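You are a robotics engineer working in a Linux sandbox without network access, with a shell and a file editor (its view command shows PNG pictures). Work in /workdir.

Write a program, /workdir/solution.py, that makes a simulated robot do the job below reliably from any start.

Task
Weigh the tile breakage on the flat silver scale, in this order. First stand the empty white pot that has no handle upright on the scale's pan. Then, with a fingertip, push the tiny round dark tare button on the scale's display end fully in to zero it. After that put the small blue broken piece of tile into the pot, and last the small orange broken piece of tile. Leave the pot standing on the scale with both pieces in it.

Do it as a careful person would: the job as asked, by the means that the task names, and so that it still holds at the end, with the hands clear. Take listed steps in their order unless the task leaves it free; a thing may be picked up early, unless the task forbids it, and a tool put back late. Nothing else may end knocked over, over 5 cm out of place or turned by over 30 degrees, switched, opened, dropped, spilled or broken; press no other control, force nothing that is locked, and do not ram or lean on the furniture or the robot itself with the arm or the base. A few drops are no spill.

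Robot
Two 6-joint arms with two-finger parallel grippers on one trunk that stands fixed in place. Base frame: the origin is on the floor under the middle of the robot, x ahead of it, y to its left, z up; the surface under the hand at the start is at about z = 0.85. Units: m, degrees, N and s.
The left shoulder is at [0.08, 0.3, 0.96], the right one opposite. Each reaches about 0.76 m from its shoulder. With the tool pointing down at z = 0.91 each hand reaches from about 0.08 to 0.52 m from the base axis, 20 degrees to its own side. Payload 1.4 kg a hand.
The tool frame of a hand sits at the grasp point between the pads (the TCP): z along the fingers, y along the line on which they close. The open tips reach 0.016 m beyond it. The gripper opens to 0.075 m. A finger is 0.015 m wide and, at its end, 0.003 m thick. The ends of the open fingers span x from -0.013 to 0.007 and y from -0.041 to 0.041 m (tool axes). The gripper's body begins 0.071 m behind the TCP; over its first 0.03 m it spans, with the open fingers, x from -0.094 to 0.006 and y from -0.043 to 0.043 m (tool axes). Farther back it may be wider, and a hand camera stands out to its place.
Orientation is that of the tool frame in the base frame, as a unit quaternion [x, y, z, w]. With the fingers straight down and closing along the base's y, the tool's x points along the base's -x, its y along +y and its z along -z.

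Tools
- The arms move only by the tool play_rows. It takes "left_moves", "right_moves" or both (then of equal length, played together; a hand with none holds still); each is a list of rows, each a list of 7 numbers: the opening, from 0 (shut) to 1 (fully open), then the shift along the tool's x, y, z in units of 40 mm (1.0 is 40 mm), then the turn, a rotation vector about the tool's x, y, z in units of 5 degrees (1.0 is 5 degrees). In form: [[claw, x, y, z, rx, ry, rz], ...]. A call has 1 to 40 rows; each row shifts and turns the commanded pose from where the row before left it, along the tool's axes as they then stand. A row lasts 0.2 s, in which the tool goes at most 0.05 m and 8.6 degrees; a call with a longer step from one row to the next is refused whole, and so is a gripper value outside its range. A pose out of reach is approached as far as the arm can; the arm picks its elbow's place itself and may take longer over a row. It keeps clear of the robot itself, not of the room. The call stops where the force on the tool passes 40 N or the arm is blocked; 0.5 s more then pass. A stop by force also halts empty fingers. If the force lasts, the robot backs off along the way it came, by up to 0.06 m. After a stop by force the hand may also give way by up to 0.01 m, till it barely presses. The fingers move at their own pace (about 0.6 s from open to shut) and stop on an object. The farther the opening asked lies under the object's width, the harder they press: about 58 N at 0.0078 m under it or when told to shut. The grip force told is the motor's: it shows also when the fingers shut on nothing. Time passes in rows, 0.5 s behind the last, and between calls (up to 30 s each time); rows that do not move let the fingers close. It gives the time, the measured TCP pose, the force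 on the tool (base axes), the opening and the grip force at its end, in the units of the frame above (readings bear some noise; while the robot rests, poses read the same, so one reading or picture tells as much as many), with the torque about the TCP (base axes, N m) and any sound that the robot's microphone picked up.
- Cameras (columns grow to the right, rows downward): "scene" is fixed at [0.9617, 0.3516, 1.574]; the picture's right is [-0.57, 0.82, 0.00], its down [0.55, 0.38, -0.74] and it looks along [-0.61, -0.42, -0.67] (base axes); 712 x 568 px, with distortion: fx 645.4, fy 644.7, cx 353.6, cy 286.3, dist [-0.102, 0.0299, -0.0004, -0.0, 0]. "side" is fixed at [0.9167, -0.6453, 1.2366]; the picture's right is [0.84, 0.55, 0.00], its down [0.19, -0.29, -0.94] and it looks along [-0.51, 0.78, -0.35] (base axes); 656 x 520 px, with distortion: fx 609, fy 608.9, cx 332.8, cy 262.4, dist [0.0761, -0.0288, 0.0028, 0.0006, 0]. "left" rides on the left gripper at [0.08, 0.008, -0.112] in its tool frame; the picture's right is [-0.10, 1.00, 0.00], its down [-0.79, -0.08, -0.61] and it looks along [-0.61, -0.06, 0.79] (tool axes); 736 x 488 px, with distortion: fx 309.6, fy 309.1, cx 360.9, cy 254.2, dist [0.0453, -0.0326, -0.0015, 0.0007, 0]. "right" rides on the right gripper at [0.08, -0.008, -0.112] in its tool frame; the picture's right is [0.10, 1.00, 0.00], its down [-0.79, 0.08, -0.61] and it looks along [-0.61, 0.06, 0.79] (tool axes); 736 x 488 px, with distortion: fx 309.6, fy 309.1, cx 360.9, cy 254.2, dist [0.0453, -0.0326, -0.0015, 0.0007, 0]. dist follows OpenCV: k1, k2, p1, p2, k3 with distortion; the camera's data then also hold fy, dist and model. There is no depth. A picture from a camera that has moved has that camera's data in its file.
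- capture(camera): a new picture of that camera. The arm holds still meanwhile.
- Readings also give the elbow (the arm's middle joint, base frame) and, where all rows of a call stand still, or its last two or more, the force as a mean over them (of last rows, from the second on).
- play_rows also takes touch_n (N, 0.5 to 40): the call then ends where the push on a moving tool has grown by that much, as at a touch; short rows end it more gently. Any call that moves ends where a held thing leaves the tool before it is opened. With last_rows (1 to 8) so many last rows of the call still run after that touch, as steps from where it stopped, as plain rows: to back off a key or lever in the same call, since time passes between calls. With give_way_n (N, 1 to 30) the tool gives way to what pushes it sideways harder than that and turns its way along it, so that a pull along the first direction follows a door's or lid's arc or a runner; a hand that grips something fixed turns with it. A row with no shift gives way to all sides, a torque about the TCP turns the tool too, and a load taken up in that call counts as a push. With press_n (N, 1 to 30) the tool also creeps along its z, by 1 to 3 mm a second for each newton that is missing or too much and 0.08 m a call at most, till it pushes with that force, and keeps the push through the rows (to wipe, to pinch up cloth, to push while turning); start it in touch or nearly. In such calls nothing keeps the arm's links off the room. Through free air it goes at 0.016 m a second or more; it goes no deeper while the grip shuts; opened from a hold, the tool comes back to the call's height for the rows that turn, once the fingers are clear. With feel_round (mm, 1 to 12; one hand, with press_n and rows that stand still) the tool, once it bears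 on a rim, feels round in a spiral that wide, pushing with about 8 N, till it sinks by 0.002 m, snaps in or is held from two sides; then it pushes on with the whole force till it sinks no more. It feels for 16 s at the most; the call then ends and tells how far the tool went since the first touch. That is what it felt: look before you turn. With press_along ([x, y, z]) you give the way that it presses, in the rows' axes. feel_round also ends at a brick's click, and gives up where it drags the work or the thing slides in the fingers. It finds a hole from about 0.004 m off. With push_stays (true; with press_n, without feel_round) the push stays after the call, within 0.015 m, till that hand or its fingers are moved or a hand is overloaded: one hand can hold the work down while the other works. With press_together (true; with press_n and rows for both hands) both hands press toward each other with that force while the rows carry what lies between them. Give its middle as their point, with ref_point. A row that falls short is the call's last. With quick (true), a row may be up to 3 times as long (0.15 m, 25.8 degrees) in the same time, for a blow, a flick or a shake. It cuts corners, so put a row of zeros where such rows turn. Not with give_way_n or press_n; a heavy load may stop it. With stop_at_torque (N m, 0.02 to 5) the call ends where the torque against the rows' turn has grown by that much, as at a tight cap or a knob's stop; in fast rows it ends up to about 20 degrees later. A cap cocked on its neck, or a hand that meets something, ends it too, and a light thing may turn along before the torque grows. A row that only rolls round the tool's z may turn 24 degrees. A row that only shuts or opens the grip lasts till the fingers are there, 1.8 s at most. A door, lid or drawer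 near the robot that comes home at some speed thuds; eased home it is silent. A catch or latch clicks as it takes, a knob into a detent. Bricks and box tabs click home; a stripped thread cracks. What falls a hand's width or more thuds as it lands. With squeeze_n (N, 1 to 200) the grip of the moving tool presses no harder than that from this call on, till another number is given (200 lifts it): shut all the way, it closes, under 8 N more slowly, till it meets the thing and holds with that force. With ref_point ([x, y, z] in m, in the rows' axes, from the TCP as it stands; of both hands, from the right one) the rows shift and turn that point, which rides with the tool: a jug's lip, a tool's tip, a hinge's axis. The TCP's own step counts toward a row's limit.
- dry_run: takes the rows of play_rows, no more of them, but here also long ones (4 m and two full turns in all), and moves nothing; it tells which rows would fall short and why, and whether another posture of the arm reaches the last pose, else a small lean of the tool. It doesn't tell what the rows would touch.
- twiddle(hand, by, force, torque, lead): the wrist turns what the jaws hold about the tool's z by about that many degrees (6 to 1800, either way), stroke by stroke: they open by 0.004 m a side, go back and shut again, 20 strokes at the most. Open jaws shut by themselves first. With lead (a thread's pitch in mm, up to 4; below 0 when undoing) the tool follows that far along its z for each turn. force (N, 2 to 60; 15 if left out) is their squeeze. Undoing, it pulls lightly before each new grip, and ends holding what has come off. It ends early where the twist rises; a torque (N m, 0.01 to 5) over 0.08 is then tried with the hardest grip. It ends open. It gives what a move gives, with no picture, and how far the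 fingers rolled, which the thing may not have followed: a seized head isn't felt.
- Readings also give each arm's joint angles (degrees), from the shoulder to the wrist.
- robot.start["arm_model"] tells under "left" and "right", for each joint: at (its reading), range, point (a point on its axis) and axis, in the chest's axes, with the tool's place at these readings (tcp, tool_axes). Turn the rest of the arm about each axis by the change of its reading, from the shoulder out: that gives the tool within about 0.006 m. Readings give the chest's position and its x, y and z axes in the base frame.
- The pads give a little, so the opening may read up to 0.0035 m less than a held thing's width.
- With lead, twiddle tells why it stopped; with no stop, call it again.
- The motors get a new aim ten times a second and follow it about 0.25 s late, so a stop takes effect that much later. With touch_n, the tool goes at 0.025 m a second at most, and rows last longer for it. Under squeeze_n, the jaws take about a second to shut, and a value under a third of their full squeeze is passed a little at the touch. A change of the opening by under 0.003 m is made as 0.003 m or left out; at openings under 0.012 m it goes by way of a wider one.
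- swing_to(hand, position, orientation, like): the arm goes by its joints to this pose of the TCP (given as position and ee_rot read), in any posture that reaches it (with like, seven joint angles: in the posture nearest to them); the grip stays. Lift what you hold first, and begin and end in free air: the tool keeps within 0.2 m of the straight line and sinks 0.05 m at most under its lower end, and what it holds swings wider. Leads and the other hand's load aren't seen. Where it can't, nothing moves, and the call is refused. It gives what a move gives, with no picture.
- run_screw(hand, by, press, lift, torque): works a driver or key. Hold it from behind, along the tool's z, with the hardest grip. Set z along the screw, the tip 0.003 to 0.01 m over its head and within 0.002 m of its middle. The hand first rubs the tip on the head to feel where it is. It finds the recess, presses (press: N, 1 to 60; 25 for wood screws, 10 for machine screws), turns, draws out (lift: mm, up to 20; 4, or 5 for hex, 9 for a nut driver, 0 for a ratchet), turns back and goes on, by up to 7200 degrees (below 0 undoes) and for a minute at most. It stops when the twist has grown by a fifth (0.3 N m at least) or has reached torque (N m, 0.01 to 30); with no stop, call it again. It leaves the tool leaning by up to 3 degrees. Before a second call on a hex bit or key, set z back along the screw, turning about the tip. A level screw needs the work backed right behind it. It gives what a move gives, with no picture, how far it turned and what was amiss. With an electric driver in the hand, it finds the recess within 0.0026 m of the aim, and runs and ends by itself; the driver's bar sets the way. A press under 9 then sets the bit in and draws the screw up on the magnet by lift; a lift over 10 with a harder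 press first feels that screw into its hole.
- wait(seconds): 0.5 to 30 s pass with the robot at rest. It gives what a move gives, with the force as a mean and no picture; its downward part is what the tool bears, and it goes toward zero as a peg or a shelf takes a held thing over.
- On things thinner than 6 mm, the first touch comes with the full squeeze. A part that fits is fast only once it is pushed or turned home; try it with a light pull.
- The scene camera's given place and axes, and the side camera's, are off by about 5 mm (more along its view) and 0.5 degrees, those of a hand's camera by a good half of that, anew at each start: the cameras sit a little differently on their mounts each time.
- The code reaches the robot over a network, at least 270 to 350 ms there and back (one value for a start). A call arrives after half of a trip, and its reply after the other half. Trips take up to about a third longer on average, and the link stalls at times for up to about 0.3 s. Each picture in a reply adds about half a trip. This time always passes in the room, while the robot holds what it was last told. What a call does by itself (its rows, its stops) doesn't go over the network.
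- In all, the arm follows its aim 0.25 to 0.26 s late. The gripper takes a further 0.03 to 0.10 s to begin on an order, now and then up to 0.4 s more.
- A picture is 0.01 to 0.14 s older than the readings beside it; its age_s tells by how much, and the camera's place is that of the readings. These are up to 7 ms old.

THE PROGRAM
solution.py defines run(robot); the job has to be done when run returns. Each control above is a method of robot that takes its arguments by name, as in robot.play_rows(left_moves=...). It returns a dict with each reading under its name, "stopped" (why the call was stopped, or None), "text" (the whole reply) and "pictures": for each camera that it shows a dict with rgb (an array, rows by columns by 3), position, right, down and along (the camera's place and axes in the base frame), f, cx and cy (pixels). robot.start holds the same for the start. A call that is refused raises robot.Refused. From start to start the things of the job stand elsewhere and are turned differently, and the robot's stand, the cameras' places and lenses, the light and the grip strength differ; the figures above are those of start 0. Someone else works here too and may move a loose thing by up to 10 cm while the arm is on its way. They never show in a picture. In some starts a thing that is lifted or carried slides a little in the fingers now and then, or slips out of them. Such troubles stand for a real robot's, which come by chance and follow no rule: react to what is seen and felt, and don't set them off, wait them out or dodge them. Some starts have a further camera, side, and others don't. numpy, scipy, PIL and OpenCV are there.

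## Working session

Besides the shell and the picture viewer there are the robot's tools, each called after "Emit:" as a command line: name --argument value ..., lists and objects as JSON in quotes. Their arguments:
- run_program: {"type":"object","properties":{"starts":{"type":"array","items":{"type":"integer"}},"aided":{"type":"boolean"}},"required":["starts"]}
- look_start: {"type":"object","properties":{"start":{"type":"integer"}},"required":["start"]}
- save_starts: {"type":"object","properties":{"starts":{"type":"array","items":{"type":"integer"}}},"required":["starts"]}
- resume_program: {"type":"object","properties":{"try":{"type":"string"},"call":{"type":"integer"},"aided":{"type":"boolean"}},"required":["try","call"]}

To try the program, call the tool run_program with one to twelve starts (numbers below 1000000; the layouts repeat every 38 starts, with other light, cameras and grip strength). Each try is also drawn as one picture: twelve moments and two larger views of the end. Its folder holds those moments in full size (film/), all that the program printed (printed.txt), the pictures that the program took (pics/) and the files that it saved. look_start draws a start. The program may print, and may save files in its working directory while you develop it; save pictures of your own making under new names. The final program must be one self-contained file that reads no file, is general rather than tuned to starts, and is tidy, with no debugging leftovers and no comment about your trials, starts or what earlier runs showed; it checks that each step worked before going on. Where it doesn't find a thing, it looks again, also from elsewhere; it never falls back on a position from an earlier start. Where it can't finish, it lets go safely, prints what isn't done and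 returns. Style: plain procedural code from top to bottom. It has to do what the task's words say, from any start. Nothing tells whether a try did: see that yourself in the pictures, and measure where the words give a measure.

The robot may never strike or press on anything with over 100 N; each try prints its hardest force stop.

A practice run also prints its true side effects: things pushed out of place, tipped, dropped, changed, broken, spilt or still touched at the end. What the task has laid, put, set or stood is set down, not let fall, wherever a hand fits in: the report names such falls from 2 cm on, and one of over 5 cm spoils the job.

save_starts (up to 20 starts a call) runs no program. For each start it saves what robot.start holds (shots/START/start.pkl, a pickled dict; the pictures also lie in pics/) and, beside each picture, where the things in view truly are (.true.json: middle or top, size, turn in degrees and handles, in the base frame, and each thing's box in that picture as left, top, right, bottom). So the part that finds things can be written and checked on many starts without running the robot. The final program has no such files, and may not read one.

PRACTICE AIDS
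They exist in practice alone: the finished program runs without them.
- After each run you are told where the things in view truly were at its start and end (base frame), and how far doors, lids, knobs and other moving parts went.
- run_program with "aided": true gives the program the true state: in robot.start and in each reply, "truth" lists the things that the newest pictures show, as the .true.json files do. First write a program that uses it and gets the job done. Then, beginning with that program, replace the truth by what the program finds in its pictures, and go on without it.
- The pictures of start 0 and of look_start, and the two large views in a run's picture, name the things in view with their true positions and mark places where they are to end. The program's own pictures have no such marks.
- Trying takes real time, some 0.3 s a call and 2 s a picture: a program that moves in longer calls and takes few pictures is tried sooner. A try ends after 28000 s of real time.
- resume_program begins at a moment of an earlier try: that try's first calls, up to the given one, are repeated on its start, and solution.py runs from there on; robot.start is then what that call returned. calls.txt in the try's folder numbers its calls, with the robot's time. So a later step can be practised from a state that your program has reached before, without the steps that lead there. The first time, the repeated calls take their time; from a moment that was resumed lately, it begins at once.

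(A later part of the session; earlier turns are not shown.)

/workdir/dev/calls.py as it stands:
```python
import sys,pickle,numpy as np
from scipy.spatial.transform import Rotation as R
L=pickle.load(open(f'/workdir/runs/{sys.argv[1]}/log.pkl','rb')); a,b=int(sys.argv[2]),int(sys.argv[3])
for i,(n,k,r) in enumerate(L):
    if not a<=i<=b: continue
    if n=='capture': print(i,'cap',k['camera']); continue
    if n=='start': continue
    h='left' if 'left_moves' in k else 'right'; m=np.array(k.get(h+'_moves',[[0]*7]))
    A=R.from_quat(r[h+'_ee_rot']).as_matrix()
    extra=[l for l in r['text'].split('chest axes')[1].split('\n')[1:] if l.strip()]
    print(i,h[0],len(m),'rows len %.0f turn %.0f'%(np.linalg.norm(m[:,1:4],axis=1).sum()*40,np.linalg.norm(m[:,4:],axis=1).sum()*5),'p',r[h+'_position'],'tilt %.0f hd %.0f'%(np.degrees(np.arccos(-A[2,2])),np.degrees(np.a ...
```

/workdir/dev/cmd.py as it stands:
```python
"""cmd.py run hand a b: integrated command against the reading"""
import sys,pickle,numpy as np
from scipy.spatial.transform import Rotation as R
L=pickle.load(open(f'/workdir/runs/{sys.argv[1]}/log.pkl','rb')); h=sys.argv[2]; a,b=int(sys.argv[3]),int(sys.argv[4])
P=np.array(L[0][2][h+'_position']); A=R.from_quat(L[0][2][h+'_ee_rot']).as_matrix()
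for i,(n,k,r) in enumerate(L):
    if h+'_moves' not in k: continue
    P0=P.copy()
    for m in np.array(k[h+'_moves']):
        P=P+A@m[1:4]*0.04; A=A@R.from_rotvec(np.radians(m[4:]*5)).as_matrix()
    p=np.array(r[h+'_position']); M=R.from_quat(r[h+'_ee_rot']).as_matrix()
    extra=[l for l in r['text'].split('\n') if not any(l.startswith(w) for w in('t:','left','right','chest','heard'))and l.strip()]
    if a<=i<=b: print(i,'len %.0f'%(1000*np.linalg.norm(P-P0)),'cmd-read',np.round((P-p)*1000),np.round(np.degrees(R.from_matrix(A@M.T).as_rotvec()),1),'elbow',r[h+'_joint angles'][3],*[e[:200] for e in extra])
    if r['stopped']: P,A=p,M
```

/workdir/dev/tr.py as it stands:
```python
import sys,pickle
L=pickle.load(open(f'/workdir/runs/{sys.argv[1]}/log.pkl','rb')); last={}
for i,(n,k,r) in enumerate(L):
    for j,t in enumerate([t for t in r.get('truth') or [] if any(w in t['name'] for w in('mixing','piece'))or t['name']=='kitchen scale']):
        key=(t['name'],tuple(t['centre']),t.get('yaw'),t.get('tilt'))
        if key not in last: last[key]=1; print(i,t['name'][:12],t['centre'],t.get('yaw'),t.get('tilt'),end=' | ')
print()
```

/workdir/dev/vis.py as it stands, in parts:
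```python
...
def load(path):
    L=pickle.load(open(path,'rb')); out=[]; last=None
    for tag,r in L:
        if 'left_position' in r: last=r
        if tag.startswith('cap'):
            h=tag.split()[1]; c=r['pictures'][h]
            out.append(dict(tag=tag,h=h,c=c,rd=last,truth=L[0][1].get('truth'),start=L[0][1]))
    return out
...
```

```bash
cd /workdir; ls runs | tail -5; cat dev/wrap.py; grep -h "check_pot_stays\|near" runs/014_start17/notes.txt | head; cat dev/brief.py
```

```text
013_start32
013_start33
013_start35
013_start36
014_start17


# ---- development wrapper
import pickle as _pk, time as _tm, sys as _sys, traceback as _tb
_LOG=[]
_NOTES=[]
def dbg(*a):
    _NOTES.append(f'[{len(_LOG)-1}] '+' '.join(str(np.round(x,4).tolist()) if isinstance(x,(np.ndarray,float,np.floating)) else str(x) for x in a))
class _Spy:
    def __init__(s,r): s._r=r; s.start=r.start; s.Refused=r.Refused
    def __getattr__(s,n):
        f=getattr(s._r,n)
        def g(**k):
            r=f(**k); _LOG.append((n,k,r))
            if r.get('stopped'): dbg('STOPPED',r['stopped'])
            if 'heard' in r.get('text',''): dbg('HEARD',[l for l in r['text'].split('\n') if 'heard' in l])
            return r
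        return g
_FITS=[]
def _trace(name,show):
    f=globals()[name]
    def g(*a,**k):
        try: r=f(*a,**k)
        except Setback as e:
            dbg(name,'SETBACK',e); raise
        s=show(r,*a,**k)
        if s is not None: dbg(name,*s)
        return r
    globals()[name]=g
def _showfit(r,view,outline,guess,*a,**k):
    who=_sys._getframe(2).f_code.co_name
    if who=='<listcomp>': who=_sys._getframe(3).f_code.co_name
    if who=='search': return None
    nm=outline.__name__.split('_')[0] if outline.__name__!='outline' else outline(np.array([0,0,1.]))[0][0]
    flip=outline.__name__=='outline' and not any(np.array_equal(c.cell_contents,PIECE) for c in outline.__closure__)
    if flip: nm+='F'
    _FITS.append((len(_LOG)-1,who,nm,guess,r[0],r[1],view.position,view.axes))
    return (who,nm,'q %.2f'%r[1],'moved',np.round((r[0]-guess)[:3]*1000,1),'yaw %.1f'%np.degrees(r[0][3]-guess[3]),'lean',np.round(np.degrees(r[0][4:]),1))
_trace('fit',_showfit)
_trace('search',lambda r,v,t,*a:(t.name,[(np.round(p[:2],3).tolist(),round(float(q),2)) for p,q,_ in best_first(r)[:3]]))
_trace('same_figures',lambda r,a,b:(r,float(cv2.matchTemplate(a,b[4:-4,4:-4],cv2.TM_CCOEFF_NORMED).max()),'std',float(a.std()),float(b.std())))
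_trace('plan_pinch',lambda r,rig,p:('open',r[2],'tilt %.0f'%np.degrees(np.arccos(-r[1][2,2])),'roll %.0f'%np.degrees(np.arcsin(r[1][2,1])),'dir %.0f'%np.degrees(np.arctan2(r[1][1,1],r[1][0,1]))))
_trace('deepest_place',lambda r,pts:(r,'lowest',r[2]+pts[:,2].min()))
_trace('set_fingers',lambda r,rig,h,o:(h,o,gap(rig,h)) if o==0 else None)
_trace('close_in',lambda r,rig,h,t,*a,**k:(t.name,'tilt %.0f'%np.degrees(np.arccos(-tool_pose(rig,h)[1][2,2]))))
_trace('pot_is_on_pan',lambda r,rig,v:(r,rig.pot.seen is not None and relative(rig.scale.seen,placed(rig.pot.seen,-POT_HEIGHT*UP))-PAN_MIDDLE))
def _stay(r,view,e):
    sh=grid(0.09,0.003); sc=scores(view,lambda eye:pot_outline(eye)[48:],e,sh@axes_of(e).T,2.5)
    return ('best %.2f near %.2f'%(sc.max(),sc[np.linalg.norm(sh,axis=1)<0.012].max()),)
_trace('check_pot_stays',_stay)
_trace('fell_beside_pot',lambda r,*a:(r,))
_run=run
def run(robot):
    _LOG.append(('start',{},robot.start))
    try: _run(_Spy(robot))
    except Exception: dbg(_tb.format_exc()); raise
    finally:
        _pk.dump(_LOG,open('log.pkl','wb')); _pk.dump(_FITS,open('fits.pkl','wb')); open('notes.txt','w').write('\n'.join(_NOTES)+'\n')
[24] check_pot_stays best 0.45 near 0.45
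[46] check_pot_stays best 0.73 near 0.73
[49] check_pot_stays best 0.64 near 0.64
[52] check_pot_stays best 0.45 near 0.45
"""brief.py NNN: one line a run"""
import sys,glob,pickle,re,numpy as np
for d in sorted(glob.glob(f'/workdir/runs/{sys.argv[1]}_start*'),key=lambda s:int(s.split('start')[1])):
    try: N=open(d+'/notes.txt').read().split('\n')
    except Exception: continue
    q={}
    for l in N:
        m=re.match(r'\[(\d+)\] fit (\w+) (\w+) q ([\d.]+)',l)
        if m and (m[2]!='spot' or m[3]=='scale'): q.setdefault(m[2][:4]+'.'+m[3][:3],[]).append(float(m[4]))
    sf=[float(l.split()[3]) for l in N if 'same_figures' in l]
    print(d.split('/')[-1],' '.join(f'{k} {min(v):.2f}' for k,v in q.items()),'| same>=%.2f diff<=%.2f'%(min([s for s in sf if s>.7]+[1]),max([s for s in sf if s<=.7]+[0])),'| searches',sum('search' in l for l in N),*[l[:70] for l in N if 'STOPPED' in l or 'SETBACK' in l])
```

Emit:
run_program --starts '[22,28,37,18,8,55,93,131]' --aided true

```text
start 22: the program ran to its end; ended at 254 s after 145 calls; force stops 0; side effects: none; picture: runs/015_start22/film.png
truly, at the start (base frame, m): mixing pot middle [0.446, 0.213, 0.908], turned -167.0 degrees; kitchen scale pan top [0.508, -0.05, 0.868], turned -90.0 degrees; kitchen scale tare button middle [0.404, -0.105, 0.869], slid to -0.0 (shut 0.0, open 0.002); broken tile piece middle [0.442, -0.202, 0.859], turned 103.0 degrees; broken tile piece middle [0.506, -0.361, 0.859], turned -29.0 degrees; hand mould middle [0.74, 0.32, 0.867], turned -90.0 degrees; kitchen scale middle [0.49, -0.05, 0.859], turned -90.0 degrees; ring stencil middle [0.73, 0.1, 0.883], turned -86.0 degrees; sanding block middle [0.7, -0.37, 0.865], turned -5.0 degrees; unpressed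 blue-faced cake middle [0.72, 0.55, 0.863], turned -87.0 degrees; cloth drawer middle [0.588, -0.07, 0.698], slid to 0.0 (shut 0.0, open 0.36); sponge middle [0.69, -0.5, 0.866]; flower tile middle [0.72, -0.15, 0.859], turned -92.0 degrees; sample drawer middle [0.588, -0.54, 0.698], slid to 0.0 (shut 0.0, open 0.36); paint brush middle [0.52, -0.7, 0.858], turned -85.0 degrees
truly, at the end (base frame, m): mixing pot middle [0.512, -0.053, 0.926], turned 164.0 degrees; kitchen scale pan top [0.508, -0.05, 0.868], turned -90.0 degrees; kitchen scale tare button middle [0.404, -0.105, 0.869], slid to -0.0 (shut 0.0, open 0.002); broken tile piece middle [0.509, -0.058, 0.881], turned -147.0 degrees; broken tile piece middle [0.512, -0.042, 0.899], turned 16.0 degrees; paint brush middle [0.52, -0.7, 0.858], turned -85.0 degrees
truly, parts that move: kitchen scale tare button slides from 0 (shut) to 2 (open) mm: -0 at the start, -0 to 2 on the way, -0 at the end; cloth drawer slides from 0 (shut) to 360 (open) mm: 0 at the start, 0 to 0 on the way, 0 at the end; sample drawer slides from 0 (shut) to 360 (open) mm: 0 at the start, 0 to 0 on the way, 0 at the end; tool drawer slides from 0 (shut) to 360 (open) mm: 0 at the start, 0 to 0 on the way, 0 at the end
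Setback: the pot is no longer where it was

start 28: the program ran to its end; ended at 208 s after 122 calls; force stops 0; side effects: none; picture: runs/015_start28/film.png
truly, at the start (base frame, m): mixing pot middle [0.512, 0.228, 0.908], turned 13.0 degrees; kitchen scale pan top [0.558, 0.0, 0.868], turned -90.0 degrees; kitchen scale tare button middle [0.454, -0.055, 0.869], slid to -0.0 (shut 0.0, open 0.002); broken tile piece middle [0.509, -0.149, 0.859], turned 18.0 degrees; broken tile piece middle [0.554, -0.26, 0.859], turned -17.0 degrees; kitchen scale middle [0.54, 0.0, 0.859], turned -90.0 degrees; sanding block middle [0.75, -0.32, 0.865], turned -5.0 degrees; sample drawer middle [0.638, -0.49, 0.698], slid to 0.0 (shut 0.0, open 0.36); sponge middle [0.74, -0.45, 0.866]; paint brush middle [0.57, -0.65, 0.858], turned -85.0 degrees; cloth drawer middle [0.638, -0.02, 0.698], slid to 0.0 (shut 0.0, open 0.36); flower tile middle [0.77, -0.1, 0.859], turned -92.0 degrees; tool drawer middle [0.638, 0.525, 0.698], slid to 0.0 (shut 0.0, open 0.36)
truly, at the end (base frame, m): mixing pot middle [0.578, 0.003, 0.926], turned -17.0 degrees; kitchen scale pan top [0.558, 0.0, 0.868], turned -90.0 degrees; kitchen scale tare button middle [0.454, -0.055, 0.869], slid to -0.0 (shut 0.0, open 0.002); broken tile piece middle [0.571, 0.019, 0.881], turned 34.0 degrees; broken tile piece middle [0.589, -0.012, 0.903], turned 49.0 degrees; paint brush middle [0.57, -0.65, 0.858], turned -85.0 degrees
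truly, parts that move: kitchen scale tare button slides from 0 (shut) to 2 (open) mm: -0 at the start, -0 to 2 on the way, -0 at the end; sample drawer slides from 0 (shut) to 360 (open) mm: 0 at the start, 0 to 0 on the way, 0 at the end; cloth drawer slides from 0 (shut) to 360 (open) mm: 0 at the start, 0 to 0 on the way, 0 at the end; tool drawer slides from 0 (shut) to 360 (open) mm: 0 at the start, 0 to 0 on the way, 0 at the end

start 37: the program ran to its end; ended at 209 s after 114 calls; force stops 0; side effects: none; picture: runs/015_start37/film.png
truly, at the start (base frame, m): mixing pot middle [0.527, 0.152, 0.908], turned 23.0 degrees; kitchen scale pan top [0.508, -0.05, 0.868], turned -90.0 degrees; kitchen scale tare button middle [0.404, -0.105, 0.869], slid to -0.0 (shut 0.0, open 0.002); broken tile piece middle [0.377, -0.234, 0.859], turned 120.0 degrees; broken tile piece middle [0.528, -0.297, 0.859], turned -28.0 degrees; kitchen scale middle [0.49, -0.05, 0.859], turned -90.0 degrees; tool drawer middle [0.588, 0.475, 0.698], slid to 0.0 (shut 0.0, open 0.36); hand mould middle [0.74, 0.32, 0.867], turned -90.0 degrees; ring stencil middle [0.73, 0.1, 0.883], turned -86.0 degrees; sanding block middle [0.7, -0.37, 0.865], turned -5.0 degrees; cloth drawer middle [0.588, -0.07, 0.698], slid to 0.0 (shut 0.0, open 0.36); unpressed blue-faced cake middle [0.72, 0.55, 0.863], turned -87.0 degrees; sample drawer middle [0.588, -0.54, 0.698], slid to 0.0 (shut 0.0, open 0.36); sponge middle [0.69, -0.5, 0.866]; flower tile middle [0.72, -0.15, 0.859], turned -92.0 degrees
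truly, at the end (base frame, m): mixing pot middle [0.513, -0.048, 0.926], turned -5.0 degrees; kitchen scale pan top [0.508, -0.05, 0.868], turned -90.0 degrees; kitchen scale tare button middle [0.404, -0.105, 0.869], slid to -0.0 (shut 0.0, open 0.002); broken tile piece middle [0.51, -0.048, 0.881], turned -153.0 degrees; broken tile piece middle [0.515, -0.044, 0.899], turned 35.0 degrees; paint brush middle [0.52, -0.7, 0.858], turned -85.0 degrees
truly, parts that move: kitchen scale tare button slides from 0 (shut) to 2 (open) mm: -0 at the start, -0 to 2 on the way, -0 at the end; tool drawer slides from 0 (shut) to 360 (open) mm: 0 at the start, 0 to 0 on the way, 0 at the end; cloth drawer slides from 0 (shut) to 360 (open) mm: 0 at the start, 0 to 0 on the way, 0 at the end; sample drawer slides from 0 (shut) to 360 (open) mm: 0 at the start, 0 to 0 on the way, 0 at the end

start 18: the program ran to its end; ended at 190 s after 116 calls; force stops 0; side effects: none; picture: runs/015_start18/film.png
truly, at the start (base frame, m): mixing pot middle [0.612, 0.123, 0.908], turned -118.0 degrees; kitchen scale pan top [0.558, -0.05, 0.868], turned -90.0 degrees; kitchen scale tare button middle [0.454, -0.105, 0.869], slid to -0.0 (shut 0.0, open 0.002); broken tile piece middle [0.508, -0.18, 0.859], turned -10.0 degrees; broken tile piece middle [0.627, -0.317, 0.859], turned 3.0 degrees; kitchen scale middle [0.54, -0.05, 0.859], turned -90.0 degrees; tool drawer middle [0.638, 0.475, 0.698], slid to 0.0 (shut 0.0, open 0.36); sanding block middle [0.75, -0.37, 0.865], turned -5.0 degrees; cloth drawer middle [0.638, -0.07, 0.698], slid to 0.0 (shut 0.0, open 0.36); sample drawer middle [0.638, -0.54, 0.698], slid to 0.0 (shut 0.0, open 0.36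); hand mould middle [0.79, 0.32, 0.867], turned -90.0 degrees; sponge middle [0.74, -0.5, 0.866]; flower tile middle [0.77, -0.15, 0.859], turned -92.0 degrees; ring stencil middle [0.78, 0.1, 0.883], turned -86.0 degrees; paint brush middle [0.57, -0.7, 0.858], turned -85.0 degrees; unpressed blue-faced cake middle [0.77, 0.55, 0.863], turned -87.0 degrees
truly, at the end (base frame, m): mixing pot middle [0.571, -0.047, 0.926], turned -138.0 degrees; kitchen scale pan top [0.558, -0.05, 0.868], turned -90.0 degrees; kitchen scale tare button middle [0.454, -0.105, 0.869], slid to -0.0 (shut 0.0, open 0.002); broken tile piece middle [0.565, -0.041, 0.881], turned 16.0 degrees; broken tile piece middle [0.578, -0.037, 0.899], turned 10.0 degrees; paint brush middle [0.57, -0.7, 0.858], turned -85.0 degrees
truly, parts that move: kitchen scale tare button slides from 0 (shut) to 2 (open) mm: -0 at the start, -0 to 2 on the way, -0 at the end; tool drawer slides from 0 (shut) to 360 (open) mm: 0 at the start, 0 to 0 on the way, 0 at the end; cloth drawer slides from 0 (shut) to 360 (open) mm: 0 at the start, 0 to 0 on the way, 0 at the end; sample drawer slides from 0 (shut) to 360 (open) mm: 0 at the start, 0 to 0 on the way, 0 at the end

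start 8: the program ran to its end; ended at 210 s after 118 calls; force stops 0; side effects: none; picture: runs/015_start8/film.png
truly, at the start (base frame, m): mixing pot middle [0.515, 0.182, 0.908], turned -26.0 degrees; kitchen scale pan top [0.558, -0.1, 0.868], turned -90.0 degrees; kitchen scale tare button middle [0.454, -0.155, 0.869], slid to -0.0 (shut 0.0, open 0.002); broken tile piece middle [0.598, -0.261, 0.859], turned 17.0 degrees; broken tile piece middle [0.628, -0.349, 0.859], turned -137.0 degrees; kitchen scale middle [0.54, -0.1, 0.859], turned -90.0 degrees; tool drawer middle [0.638, 0.425, 0.698], slid to 0.0 (shut 0.0, open 0.36); cloth drawer middle [0.638, -0.12, 0.698], slid to 0.0 (shut 0.0, open 0.36); sanding block middle [0.75, -0.42, 0.865], turned -5.0 degrees; flower tile middle [0.77, -0.2, 0.859], turned -92.0 degrees; hand mould middle [0.79, 0.27, 0.867], turned -90.0 degrees; unpressed blue-faced cake middle [0.77, 0.5, 0.863], turned -87.0 degrees; sample drawer middle [0.638, -0.59, 0.698], slid to 0.0 (shut 0.0, open 0.36); sponge middle [0.74, -0.55, 0.866]
truly, at the end (base frame, m): mixing pot middle [0.563, -0.095, 0.926], turned -50.0 degrees; kitchen scale pan top [0.558, -0.1, 0.868], turned -90.0 degrees; kitchen scale tare button middle [0.454, -0.155, 0.869], slid to -0.0 (shut 0.0, open 0.002); broken tile piece middle [0.554, -0.084, 0.881], turned 30.0 degrees; broken tile piece middle [0.559, -0.1, 0.899], turned -159.0 degrees
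truly, parts that move: kitchen scale tare button slides from 0 (shut) to 2 (open) mm: -0 at the start, -0 to 2 on the way, -0 at the end; tool drawer slides from 0 (shut) to 360 (open) mm: 0 at the start, 0 to 0 on the way, 0 at the end; cloth drawer slides from 0 (shut) to 360 (open) mm: 0 at the start, 0 to 0 on the way, 0 at the end; sample drawer slides from 0 (shut) to 360 (open) mm: 0 at the start, 0 to 0 on the way, 0 at the end

start 55: the program ran to its end; ended at 209 s after 118 calls; force stops 0; side effects: none; picture: runs/015_start55/film.png
truly, at the start (base frame, m): mixing pot middle [0.523, 0.214, 0.908], turned -88.0 degrees; kitchen scale pan top [0.608, -0.05, 0.868], turned -90.0 degrees; kitchen scale tare button middle [0.504, -0.105, 0.869], slid to -0.0 (shut 0.0, open 0.002); broken tile piece middle [0.531, -0.297, 0.859], turned -132.0 degrees; broken tile piece middle [0.688, -0.308, 0.859], turned 30.0 degrees; kitchen scale middle [0.59, -0.05, 0.859], turned -90.0 degrees; sanding block middle [0.8, -0.37, 0.865], turned -5.0 degrees; cloth drawer middle [0.688, -0.07, 0.698], slid to 0.0 (shut 0.0, open 0.36); sample drawer middle [0.688, -0.54, 0.698], slid to 0.0 (shut 0.0, open 0.36); sponge middle [0.79, -0.5, 0.866]; flower tile middle [0.82, -0.15, 0.859], turned -92.0 degrees
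truly, at the end (base frame, m): mixing pot middle [0.611, -0.048, 0.926], turned -127.0 degrees; kitchen scale pan top [0.608, -0.05, 0.868], turned -90.0 degrees; kitchen scale tare button middle [0.504, -0.105, 0.869], slid to -0.0 (shut 0.0, open 0.002); broken tile piece middle [0.62, -0.057, 0.881], turned -135.0 degrees; broken tile piece middle [0.61, -0.043, 0.899], turned 66.0 degrees
truly, parts that move: kitchen scale tare button slides from 0 (shut) to 2 (open) mm: -0 at the start, -0 to 2 on the way, -0 at the end; cloth drawer slides from 0 (shut) to 360 (open) mm: 0 at the start, 0 to 0 on the way, 0 at the end; sample drawer slides from 0 (shut) to 360 (open) mm: 0 at the start, 0 to 0 on the way, 0 at the end; tool drawer slides from 0 (shut) to 360 (open) mm: 0 at the start, 0 to 0 on the way, 0 at the end

start 93: the program ran to its end; ended at 200 s after 115 calls; force stops 0; side effects: none; picture: runs/015_start93/film.png
truly, at the start (base frame, m): mixing pot middle [0.523, 0.214, 0.908], turned -88.0 degrees; kitchen scale pan top [0.608, -0.05, 0.868], turned -90.0 degrees; kitchen scale tare button middle [0.504, -0.105, 0.869], slid to -0.0 (shut 0.0, open 0.002); broken tile piece middle [0.531, -0.297, 0.859], turned -132.0 degrees; broken tile piece middle [0.688, -0.308, 0.859], turned 30.0 degrees; kitchen scale middle [0.59, -0.05, 0.859], turned -90.0 degrees; sanding block middle [0.8, -0.37, 0.865], turned -5.0 degrees; cloth drawer middle [0.688, -0.07, 0.698], slid to 0.0 (shut 0.0, open 0.36); sample drawer middle [0.688, -0.54, 0.698], slid to 0.0 (shut 0.0, open 0.36); sponge middle [0.79, -0.5, 0.866]; flower tile middle [0.82, -0.15, 0.859], turned -92.0 degrees
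truly, at the end (base frame, m): mixing pot middle [0.617, -0.051, 0.926], turned -113.0 degrees; kitchen scale pan top [0.608, -0.05, 0.868], turned -90.0 degrees; kitchen scale tare button middle [0.504, -0.105, 0.869], slid to -0.0 (shut 0.0, open 0.002); broken tile piece middle [0.628, -0.053, 0.881], turned -94.0 degrees; broken tile piece middle [0.614, -0.042, 0.899], turned 17.0 degrees
truly, parts that move: kitchen scale tare button slides from 0 (shut) to 2 (open) mm: -0 at the start, -0 to 2 on the way, -0 at the end; cloth drawer slides from 0 (shut) to 360 (open) mm: 0 at the start, 0 to 0 on the way, 0 at the end; sample drawer slides from 0 (shut) to 360 (open) mm: 0 at the start, 0 to 0 on the way, 0 at the end; tool drawer slides from 0 (shut) to 360 (open) mm: 0 at the start, 0 to 0 on the way, 0 at the end

start 131: the program ran to its end; ended at 200 s after 118 calls; force stops 0; side effects: none; picture: runs/015_start131/film.png
truly, at the start (base frame, m): mixing pot middle [0.523, 0.214, 0.908], turned -88.0 degrees; kitchen scale pan top [0.608, -0.05, 0.868], turned -90.0 degrees; kitchen scale tare button middle [0.504, -0.105, 0.869], slid to -0.0 (shut 0.0, open 0.002); broken tile piece middle [0.531, -0.297, 0.859], turned -132.0 degrees; broken tile piece middle [0.688, -0.308, 0.859], turned 30.0 degrees; kitchen scale middle [0.59, -0.05, 0.859], turned -90.0 degrees; sanding block middle [0.8, -0.37, 0.865], turned -5.0 degrees; cloth drawer middle [0.688, -0.07, 0.698], slid to 0.0 (shut 0.0, open 0.36); sample drawer middle [0.688, -0.54, 0.698], slid to 0.0 (shut 0.0, open 0.36); sponge middle [0.79, -0.5, 0.866]; flower tile middle [0.82, -0.15, 0.859], turned -92.0 degrees
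truly, at the end (base frame, m): mixing pot middle [0.614, -0.045, 0.926], turned -120.0 degrees; kitchen scale pan top [0.608, -0.05, 0.868], turned -90.0 degrees; kitchen scale tare button middle [0.504, -0.105, 0.869], slid to -0.0 (shut 0.0, open 0.002); broken tile piece middle [0.615, -0.053, 0.893], turned -88.0 degrees; broken tile piece middle [0.609, -0.028, 0.917], turned 0.0 degrees
truly, parts that move: kitchen scale tare button slides from 0 (shut) to 2 (open) mm: -0 at the start, -0 to 2 on the way, -0 at the end; cloth drawer slides from 0 (shut) to 360 (open) mm: 0 at the start, 0 to 0 on the way, 0 at the end; sample drawer slides from 0 (shut) to 360 (open) mm: 0 at the start, 0 to 0 on the way, 0 at the end; tool drawer slides from 0 (shut) to 360 (open) mm: 0 at the start, 0 to 0 on the way, 0 at the end
```

```bash
cd /workdir; python3 dev/brief.py 015; for d in runs/015_*; do echo $d $(grep -h "check_pot_stays" $d/notes.txt | awk '{printf "%s/%s ", $4,$6}'); done; python3 dev/tr.py 015_start22 | head -20; grep -n "pot_is_on_pan" runs/015_start28/notes.txt
```

```text
015_start8 spot.sca 0.81 foll.pot 0.79 stan.pot 0.76 foll.sca 0.80 foll.blu 0.68 held.blu 0.67 foll.ora 0.69 held.ora 0.74 | same>=1.00 diff<=0.22 | searches 9
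015_start18 spot.sca 0.76 foll.pot 0.75 stan.pot 0.79 foll.sca 0.80 foll.blu 0.69 held.blu 0.81 foll.ora 0.75 held.ora 0.70 | same>=0.99 diff<=0.22 | searches 9
015_start22 spot.sca 0.77 foll.pot 0.36 stan.pot 0.78 foll.sca 0.76 foll.blu 0.63 held.blu 0.78 foll.ora 0.71 held.ora 0.73 | same>=0.99 diff<=0.26 | searches 9 [103] close_in SETBACK the pot is no longer where it was
015_start28 spot.sca 0.80 foll.pot 0.87 stan.pot 0.79 foll.sca 0.75 foll.blu 0.67 held.blu 0.74 foll.ora 0.67 held.ora 0.68 | same>=0.99 diff<=0.22 | searches 9
015_start37 spot.sca 0.79 foll.pot 0.83 stan.pot 0.78 foll.sca 0.76 foll.blu 0.64 held.blu 0.73 foll.ora 0.69 held.ora 0.66 | same>=0.99 diff<=0.21 | searches 10
015_start55 spot.sca 0.81 foll.pot 0.85 stan.pot 0.78 foll.sca 0.79 foll.blu 0.65 held.blu 0.73 foll.ora 0.73 held.ora 0.87 | same>=0.99 diff<=0.23 | searches 9
015_start93 spot.sca 0.82 foll.pot 0.86 stan.pot 0.82 foll.sca 0.80 foll.blu 0.69 held.blu 0.76 foll.ora 0.74 held.ora 0.88 | same>=0.99 diff<=0.23 | searches 9
015_start131 spot.sca 0.82 foll.pot 0.86 stan.pot 0.79 foll.sca 0.79 foll.blu 0.70 held.blu 0.75 foll.ora 0.69 held.ora 0.83 | same>=1.00 diff<=0.23 | searches 9
runs/015_start131 0.56/0.56 0.77/0.77 0.65/0.65 0.44/0.44
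runs/015_start18 0.48/0.48 0.79/0.79 0.60/0.60 0.44/0.43
runs/015_start22 0.37/0.37 0.75/0.75 0.59/0.59 0.45/0.45
runs/015_start28 0.47/0.47 0.69/0.69 0.56/0.56 0.45/0.45 0.53/0.53 0.51/0.51
runs/015_start37 0.49/0.49 0.72/0.72 0.55/0.55 0.40/0.40
runs/015_start55 0.48/0.48 0.74/0.74 0.65/0.65 0.44/0.44
runs/015_start8 0.38/0.36 0.71/0.71 0.61/0.61 0.47/0.42
runs/015_start93 0.40/0.40 0.72/0.72 0.63/0.63 0.42/0.42
0 mixing pot [0.446, 0.213, 0.908] -167.0 0 | 0 broken tile  [0.442, -0.202, 0.859] 103.0 0 | 0 broken tile  [0.506, -0.361, 0.859] -29.0 0 | 0 kitchen scal [0.49, -0.05, 0.859] -90.0 0 | 25 mixing pot [0.443, 0.214, 0.908] -171.0 0 | 26 mixing pot [0.436, 0.215, 0.935] -171.0 2 | 27 mixing pot [0.441, 0.215, 0.951] -171.0 1 | 28 mixing pot [0.511, -0.047, 0.957] 164.0 2 | 30 mixing pot [0.51, -0.049, 0.935] 163.0 1 | 31 mixing pot [0.513, -0.053, 0.926] 164.0 1 | 32 mixing pot [0.512, -0.053, 0.926] 164.0 1 | 35 mixing pot [0.513, -0.053, 0.926] 164.0 0 | 66 broken tile  [0.441, -0.203, 0.859] 103.0 0 | 67 broken tile  [0.437, -0.204, 0.886] 103.0 2 | 68 broken tile  [0.446, -0.198, 1.046] 103.0 13 | 70 broken tile  [0.506, -0.063, 1.055] -157.0 16 | 71 broken tile  [0.503, -0.054, 1.042] -156.0 14 | 72 broken tile  [0.503, -0.053, 1.042] -156.0 14 | 73 broken tile  [0.505, -0.053, 1.024] -152.0 13 | 74 broken tile  [0.506, -0.055, 1.011] -152.0 12 | 75 broken tile  [0.507, -0.054, 1.016] -152.0 13 | 77 broken tile  [0.508, -0.057, 0.984] -152.0 12 | 78 broken tile  [0.506, -0.058, 0.978] -152.0 12 | 79 mixing pot [0.512, -0.053, 0.926] 164.0 0 | 79 broken tile  [0.509, -0.057, 0.881] -147.0 0 | 94 broken tile  [0.506, -0.361, 0.859] -30.0 0 | 95 broken tile  [0.5, -0.36, 0.883] -30.0 3 | 96 broken tile  [0.509, -0.361, 1.055] -30.0 8 | 97 broken tile  [0.509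, -0.361, 1.055] -30.0 7 | 98 broken tile  [0.503, -0.056, 1.043] 21.0 16 | 100 broken tile  [0.514, -0.048, 1.038] 22.0 13 | 101 broken tile  [0.515, -0.048, 1.033] 22.0 13 | 102 broken tile  [0.496, -0.058, 1.004] 18.0 8 | 103 broken tile  [0.497, -0.058, 1.011] 17.0 9 | 104 broken tile  [0.503, -0.055, 1.029] 17.0 13 | 105 broken tile  [0.502, -0.357, 1.056] -29.0 7 | 106 broken tile  [0.512, -0.36, 0.906] -30.0 1 | 107 broken tile  [0.504, -0.36, 0.871] -30.0 0 | 108 broken tile  [0.507, -0.36, 0.863] -30.0 0 | 109 broken tile  [0.506, -0.36, 0.859] -30.0 0 | 125 broken tile  [0.505, -0.361, 0.859] -31.0 0 | 126 broken tile  [0.502, -0.361, 0.885] -31.0 2 | 127 broken tile  [0.506, -0.361, 1.058] -31.0 7 | 129 broken tile  [0.506, -0.057, 1.044] 21.0 16 | 130 broken tile  [0.509, -0.054, 1.042] 22.0 15 | 131 broken tile  [0.508, -0.054, 1.042] 22.0 15 | 132 broken tile  [0.507, -0.053, 1.029] 21.0 12 | 133 broken tile  [0.505, -0.054, 1.009] 20.0 10 | 134 broken tile  [0.507, -0.053, 1.011] 20.0 10 | 135 broken tile  [0.507, -0.052, 1.011] 20.0 11 | 137 broken tile  [0.505, -0.053, 0.985] 20.0 11 | 138 broken tile  [0.506, -0.053, 0.973] 20.0 11 | 139 broken tile  [0.509, -0.058, 0.881] -147.0 0 | 139 broken tile  [0.512, -0.042, 0.899] 16.0 0 | 
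13:[11] pot_is_on_pan False False
29:[44] pot_is_on_pan True [0.0047, -0.0032, 0.0014]
46:[67] pot_is_on_pan True [0.0046, -0.0037, 0.0033]
64:[93] pot_is_on_pan True [0.0126, -0.003, 0.0034]
80:[121] pot_is_on_pan True [0.0161, -0.0008, 0.0034]
```

```bash
cd /workdir; grep -n "^\[9[6-9]\]\|^\[10[0-5]\]" runs/015_start22/notes.txt; python3 dev/ov.py 015_start22 99 101 103; python3 dev/tr.py 015_start28 | tr '|' '\n' | awk 'NR>8' | cut -c1-70 | tr '\n' '|'; sed -n 46,80p runs/015_start28/notes.txt | grep -v search
```

```text
68:[97] fit held_corners orange q 0.73 moved [2.8, -1.0, -3.2] yaw 1.2 lean [-1.3, 1.7]
69:[97] deepest_place [-0.006, 0.0, -0.0038] lowest -0.0357
70:[99] fit follow pot q 0.85 moved [1.8, -0.3, 0.5] yaw 0.2 lean [-3.0, 2.3]
71:[101] fit follow pot q 0.83 moved [-9.6, -6.8, -17.0] yaw -4.8 lean [-4.8, 5.3]
72:[103] fit follow pot q 0.36 moved [19.8, 10.2, 15.3] yaw -1.2 lean [-1.0, -1.0]
73:[103] close_in SETBACK the pot is no longer where it was
 31 mixing pot [0.556, 0.006, 0.943] -15.0 1 | 32 mixing pot [0.559, 0.005, 0.938] -15.0 1 | 34 mixing pot [0.564, 0.002, 0.927] -15.0 1 | 35 mixing pot [0.565, 0.001, 0.927] -16.0 2 | 39 mixing pot [0.566, 0.0, 0.926] -15.0 0 | 77 broken tile  [0.51, -0.15, 0.859] 18.0 0 | 78 broken tile  [0.507, -0.151, 0.885] 18.0 2 | 79 broken tile  [0.51, -0.149, 1.029] 18.0 4 | 81 broken tile  [0.559, -0.001, 1.044] 27.0 29 | 83 broken tile  [0.562, 0.002, 1.021] 28.0 29 | 84 broken tile  [0.563, 0.0, 1.015] 28.0 28 | 85 broken tile  [0.561, -0.001, 1.021] 28.0 29 | 87 broken tile  [0.563, -0.002, 0.989] 28.0 29 | 88 broken tile  [0.563, -0.002, 0.978] 28.0 29 | 89 mixing pot [0.574, 0.001, 0.926] -16.0 0 | 89 broken tile  [0.573, 0.015, 0.881] 36.0 0 | 105 broken tile  [0.552, -0.261, 0.86] -18.0 0 | 106 broken tile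  [0.553, -0.261, 0.9] -18.0 0 | 107 broken tile  [0.553, -0.261, 1.036] -18.0 11 | 108 broken tile  [0.553, -0.261, 1.034] -18.0 11 | 109 broken tile  [0.569, 0.003, 1.03] 22.0 32 | 110 broken tile  [0.575, 0.008, 1.038] 23.0 33 | 112 broken tile  [0.573, 0.007, 1.013] 24.0 32 | 113 broken tile  [0.573, 0.003, 1.021] 24.0 33 | 114 broken tile  [0.573, 0.003, 1.022] 24.0 33 | 115 broken tile  [0.573, 0.002, 0.992] 24.0 33 | 116 broken tile  [0.573, 0.001, 0.978] 24.0 33 | 117 mixing pot [0.578, 0.003, 0.926] -17.0 0 | 117 broken tile  [0.571, 0.019, 0.881] 34.0 0 | 117 broken tile  [0.589, -0.012, 0.903] 49.0 90 | |[67] pot_is_on_pan True [0.0046, -0.0037, 0.0033]
[67] same_figures True 0.9923 std 0.2447 0.2405
[69] fit spot blue q 0.73 moved [9.0, -0.2, 1.6] yaw 0.8 lean [6.0, -5.1]
[69] fit spot blueF q 0.45 moved [13.7, 7.4, -17.6] yaw 192.7 lean [5.9, -3.9]
[69] fit spot orange q 0.78 moved [7.3, -4.1, 5.6] yaw -0.8 lean [5.0, -4.4]
[69] fit spot orangeF q 0.52 moved [6.3, -3.5, 1.1] yaw 179.7 lean [3.2, -1.0]
[69] plan_pinch open 0.0638 tilt 20 roll 0 dir 90
[73] fit follow blue q 0.69 moved [7.5, -0.1, 8.9] yaw 0.7 lean [5.8, -2.9]
[76] fit follow blue q 0.67 moved [-2.3, -0.3, 3.1] yaw -0.3 lean [3.8, -0.9]
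[76] close_in blue piece tilt 24
[77] set_fingers right 0.0 0.043
[80] fit held_corners blue q 0.74 moved [3.4, 1.8, -3.6] yaw 1.0 lean [5.2, -2.5]
[80] deepest_place [-0.006, -0.004, 0.0007] lowest -0.0347
[82] fit follow pot q 0.92 moved [0.9, -8.0, 9.6] yaw 1.3 lean [4.3, -2.0]
[86] fit follow pot q 0.87 moved [2.1, -3.9, 0.1] yaw 0.2 lean [4.4, -2.3]
[86] close_in pot tilt 53
[93] fit spot scale q 0.84 moved [0.4, 0.1, 0.2] yaw -0.2 lean [6.4, -1.3]
[93] fit spot pot q 0.95 moved [12.2, -1.3, 3.5] yaw 0.0 lean [5.4, -1.4]
[93] pot_is_on_pan True [0.0126, -0.003, 0.0034]
[93] same_figures False 0.2018 std 0.27 0.2405
[95] fit spot orange q 0.65 moved [8.1, -11.8, 13.8] yaw 2.6 lean [7.6, -3.9]
[95] fit spot orangeF q 0.47 moved [14.5, -10.5, -0.3] yaw 183.3 lean [8.5, -2.4]
[95] plan_pinch open 0.0638 tilt 20 roll 0 dir 90
[99] fit follow orange q 0.67 moved [5.2, 9.0, 0.6] yaw -1.6 lean [4.8, -3.2]
[104] fit follow orange q 0.72 moved [-0.2, 1.0, 0.2] yaw -0.5 lean [3.8, -0.8]
[104] close_in orange piece tilt 20
[105] set_fingers right 0.0 0.0428
[108] fit held_corners orange q 0.68 moved [-0.8, -1.3, -2.3] yaw -1.4 lean [3.5, -1.5]
[108] deepest_place [-0.006, -0.002, 0.0013] lowest -0.0364
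[111] fit follow pot q 0.90 moved [1.0, -8.1, 10.2] yaw 1.1 lean [4.2, -1.9]
[114] fit follow pot q 0.87 moved [1.3, -4.0, 0.3] yaw -3.4 lean [4.3, -2.1]
[114] close_in pot tilt 55
[121] fit spot scale q 0.84 moved [0.3, 0.3, -0.3] yaw 0.0 lean [6.3, -1.3]
[121] fit spot pot q 0.94 moved [15.9, 0.7, 3.9] yaw 1.1 lean [5.4, -1.4]
[121] pot_is_on_pan True [0.0161, -0.0008, 0.0034]
```

View /workdir/dev/m1.png

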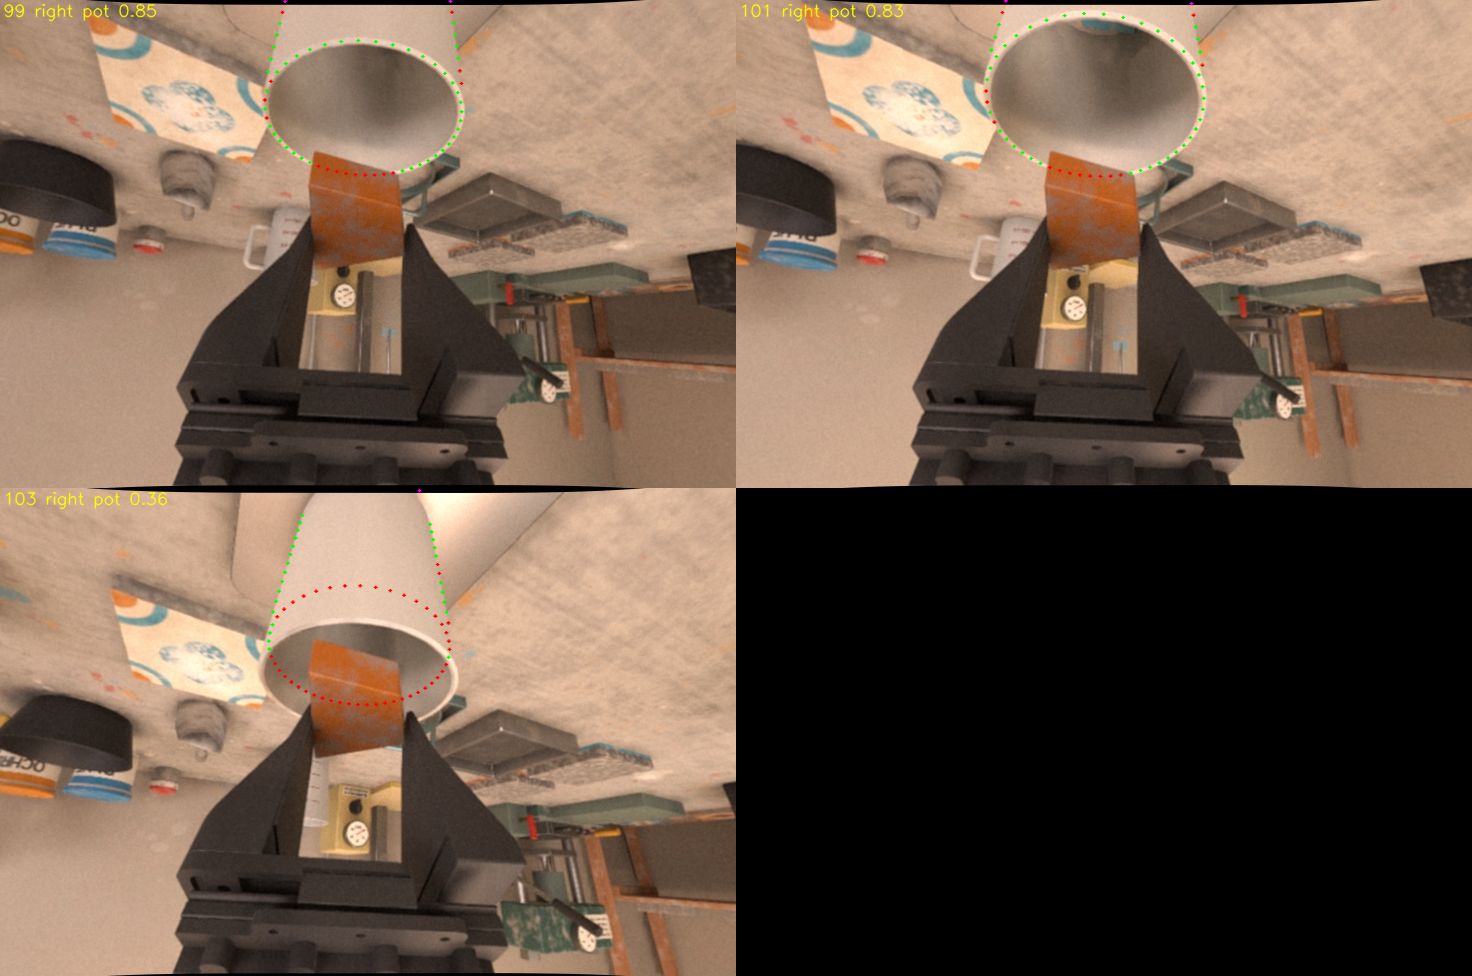

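```bash
cd /workdir; python3 dev/calls.py 015_start22 96 105; python3 dev/cmd.py 015_start22 right 96 105; python3 - <<'E'
import pickle,numpy as np
L=pickle.load(open('runs/015_start22/log.pkl','rb'))
for i in range(97,105):
    n,k,r=L[i]
    print(i,n,r.get('t'),r.get('right_position'),r.get('right_joint angles'),{c:(p.get('age_s'),np.round(p['position'],4).tolist()) for c,p in r.get('pictures',{}).items()})
print(L[101][2]['text'])
E
```

```text
96 r 8 rows len 159 turn 8 p [0.51, -0.3586, 1.0606] tilt 26 hd -25 gap 0.0428 F [6.6, -0.8, 3.4] q [-6, 34, 0, 41, 80, 99, 18]
97 cap right
98 r 13 rows len 301 turn 52 p [0.5062, -0.0613, 1.0487] tilt 34 hd 25 gap 0.0428 F [-8.5, -5.0, -6.1] q [29, 36, 0, 44, 65, 93, 2]
99 cap right
100 r 4 rows len 20 turn 6 p [0.512, -0.056, 1.0226] tilt 28 hd 26 gap 0.0428 F [-2.9, -1.5, -1.9] q [29, 50, 0, 24, 78, 92, 2]
101 cap right
102 r 3 rows len 10 turn 5 p [0.5085, -0.0577, 1.0341] tilt 31 hd 22 gap 0.0428 F [-6.7, -3.3, -6.4] q [29, 43, 0, 35, 72, 94, 6]
103 cap right
104 r 1 rows len 16 turn 4 p [0.5074, -0.0589, 1.0403] tilt 33 hd 22 gap 0.0428 F [6.6, 2.9, 1.6] q [29, 39, 0, 42, 67, 95, 6]
105 r 13 rows len 300 turn 48 p [0.5033, -0.3556, 1.0608] tilt 26 hd -25 gap 0.0428 F [-8.8, 0.4, -7.1] q [-6, 32, 0, 44, 79, 99, 17]
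96 len 159 cmd-read [ 6.  2. 26.] [-0.1 -0.4 -0.2] elbow 41.1
98 len 301 cmd-read [10.  5. 29.] [ 0.5 -0.8  0.3] elbow 44.5
100 len 20 cmd-read [ 9.  4. 35.] [ 0.9 -1.6  0.2] elbow 23.8
102 len 10 cmd-read [ 5.  2. 30.] [-0.3 -0.2 -0.4] elbow 35.1
104 len 16 cmd-read [ 6.  3. 40.] [ 0.9 -1.7 -0.3] elbow 41.8
105 len 300 cmd-read [ 9. -0. 27.] [-0.2 -0.5 -0.7] elbow 44.4
97 capture None None None {'right': (0.104, [0.3981, -0.3123, 1.1258])}
98 play_rows 179.5 [0.5062, -0.0613, 1.0487] [28.9, 36.1, 0.0, 44.5, 65.2, 92.8, 2.5] {}
99 capture None None None {'right': (0.091, [0.3925, -0.1213, 1.0964])}
100 play_rows 181.7 [0.512, -0.056, 1.0226] [28.9, 50.0, 0.0, 23.8, 78.5, 92.2, 1.9] {}
101 capture None None None {'right': (0.1, [0.406, -0.1145, 1.0849])}
102 play_rows 183.7 [0.5085, -0.0577, 1.0341] [29.3, 42.8, 0.0, 35.1, 71.8, 94.5, 6.1] {}
103 capture None None None {'right': (0.122, [0.3932, -0.1107, 1.0899])}
104 play_rows 185.4 [0.5074, -0.0589, 1.0403] [29.4, 38.6, 0.0, 41.8, 67.2, 94.9, 6.1] {}
taken
```

```bash
cd /workdir; cat > dev/drift.py <<'E'
"""tool pose implied by a picture's camera against the reading before it"""
import pickle,sys,glob,numpy as np
from scipy.spatial.transform import Rotation as R
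out=[]
for d in sum([sorted(glob.glob('/workdir/runs/'+a+'*')) for a in sys.argv[1:]],[]):
    try: L=pickle.load(open(d+'/log.pkl','rb'))
    except Exception: continue
    s=L[0][2]; rel={}
    for h in ('left','right'):
        p=s['pictures'][h]; A=R.from_quat(s[h+'_ee_rot']).as_matrix()
        rel[h]=A.T@(np.array(p['position'])-s[h+'_position'])
    last=s
    for i,(n,k,r) in enumerate(L):
        if n=='capture':
            h=k['camera']
            if h in rel:
                p=r['pictures'][h]; A=R.from_quat(last[h+'_ee_rot']).as_matrix()
                e=np.array(p['position'])-(last[h+'_position']+A@rel[h])
                out.append((np.linalg.norm(e)*1000,d.split('/')[-1],i,h,np.round(e*1000,1).tolist(),last[h+'_joint angles'][3]))
        elif 't' in r: last=r
out.sort(reverse=True)
print(len(out),np.percentile([o[0] for o in out],[50,90,99]))
for o in out[:12]: print(o)
E
python3 dev/drift.py 015 013; python3 - <<'E'
import pickle,numpy as np
L=pickle.load(open('/workdir/runs/015_start22/log.pkl','rb'))
for i in (98,100,102,104):
    print(i,np.round(L[i][1]['right_moves'][0],2),len(L[i][1]['right_moves']));print(L[i][2]['text'][:300].replace('\n',' | '))
print(L[101][2].keys())
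E
```

```text
511 [0.90169684 1.51045429 2.40654376]
(np.float64(4.011922838059194), '013_start29', 112, 'right', [-0.5, -1.4, 3.7], 41.0)
(np.float64(3.665103398651595), '015_start55', 103, 'right', [1.0, 0.7, 3.4], 40.7)
(np.float64(2.5741504644568423), '015_start8', 97, 'right', [0.2, -0.5, -2.5], 46.9)
(np.float64(2.5456880654098377), '013_start29', 95, 'right', [-0.5, -2.0, 1.4], 43.1)
(np.float64(2.412381603351745), '013_start30', 112, 'right', [1.1, -2.1, -0.6], 39.9)
(np.float64(2.411483273488343), '015_start93', 63, 'right', [0.8, 2.0, -1.1], 66.8)
(np.float64(2.3620881488420467), '013_start25', 69, 'right', [-2.0, -1.1, 0.4], 47.5)
(np.float64(2.1685308786809907), '013_start25', 65, 'right', [-2.1, -0.7, -0.1], 67.7)
(np.float64(2.162385122709206), '013_start25', 61, 'right', [-1.9, -0.9, 0.3], 57.0)
(np.float64(2.1343988804172374), '015_start8', 101, 'right', [1.3, -0.5, -1.6], 40.2)
(np.float64(2.129006056649959), '013_start26', 91, 'right', [-0.1, 0.8, -2.0], 40.8)
(np.float64(2.057041973239826), '013_start29', 102, 'right', [-0.9, -1.4, 1.2], 41.2)
98 [ 0.    0.23  0.52 -0.1  -0.4  -0.14 -0.68] 13
t: 179.5 | left_position: [0.2814, 0.4497, 1.0578] | left_ee_rot: [-0.292, 0.946, 0.043, 0.132] | left_wrist_force: [-0.2, -0.2, -0.4] | left_wrist_torque: [0.03, 0.0, 0.03] | left_finger_gap: 0.075 | left_gripper_force: 0.0 | left_joint angles: [-33.8, -3.7, 0.0, 89.6, 78.1, 90.5, 0.4] | left_elbow: [0.063, 0.302,
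100 [ 0.    0.04  0.01  0.12 -0.02  0.27 -0.03] 4
t: 181.7 | left_position: [0.2814, 0.4497, 1.0578] | left_ee_rot: [-0.292, 0.946, 0.043, 0.132] | left_wrist_force: [-0.4, -0.8, -0.1] | left_wrist_torque: [0.0, -0.01, 0.06] | left_finger_gap: 0.075 | left_gripper_force: 0.1 | left_joint angles: [-33.8, -3.7, 0.0, 89.6, 78.1, 90.5, 0.4] | left_elbow: [0.063, 0.302
102 [ 0.    0.04 -0.   -0.08  0.18 -0.06  0.28] 3
t: 183.7 | left_position: [0.2814, 0.4497, 1.0578] | left_ee_rot: [-0.292, 0.946, 0.043, 0.132] | left_wrist_force: [-0.5, -0.3, -0.5] | left_wrist_torque: [0.03, -0.01, 0.03] | left_finger_gap: 0.075 | left_gripper_force: 0.0 | left_joint angles: [-33.8, -3.7, 0.0, 89.6, 78.1, 90.5, 0.4] | left_elbow: [0.063, 0.30
104 [ 0.   -0.2  -0.01 -0.34 -0.08 -0.79  0.06] 1
t: 185.4 | left_position: [0.2814, 0.4497, 1.0578] | left_ee_rot: [-0.292, 0.946, 0.043, 0.132] | left_wrist_force: [-0.3, -1.5, -0.5] | left_wrist_torque: [0.01, -0.03, 0.05] | left_finger_gap: 0.075 | left_gripper_force: 0.1 | left_joint angles: [-33.8, -3.7, 0.0, 89.6, 78.1, 90.5, 0.4] | left_elbow: [0.063, 0.30
dict_keys(['stopped', 'text', 'taken', 'truth', 'pictures'])
```

```bash
cd /workdir; head -5 dev/clear.py; python3 dev/clear.py $(ls runs | grep '^015'); grep -h "close_in pot" runs/01[35]_*/notes.txt | awk '{print $NF}' | tr '\n' ' '; cat dev/sub.py
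```

```text
import sys; sys.path.insert(0,'/workdir/dev')
from lib import *
G=load_src(); globals().update(G)
for run in sys.argv[1:]:
    L=pickle.load(open(f'/workdir/runs/{run}/log.pkl','rb')); F=pickle.load(open(f'/workdir/runs/{run}/fits.pkl','rb'))
45 43 43 41 47 45 44 42 43 45 48 49 48 42 42 36 35 33 55 49 49 46 44 44 41 49 50 55 52 51 56 55 55 43 46 47 40 29 29 42 53 55 40 34 32 58 55 55 55 33 34 58 56 55 def sub(f,a,b):
    f='/workdir/src/'+f
    s=open(f).read(); assert s.count(a)==1,(f,a,s.count(a)); open(f,'w').write(s.replace(a,b))
```

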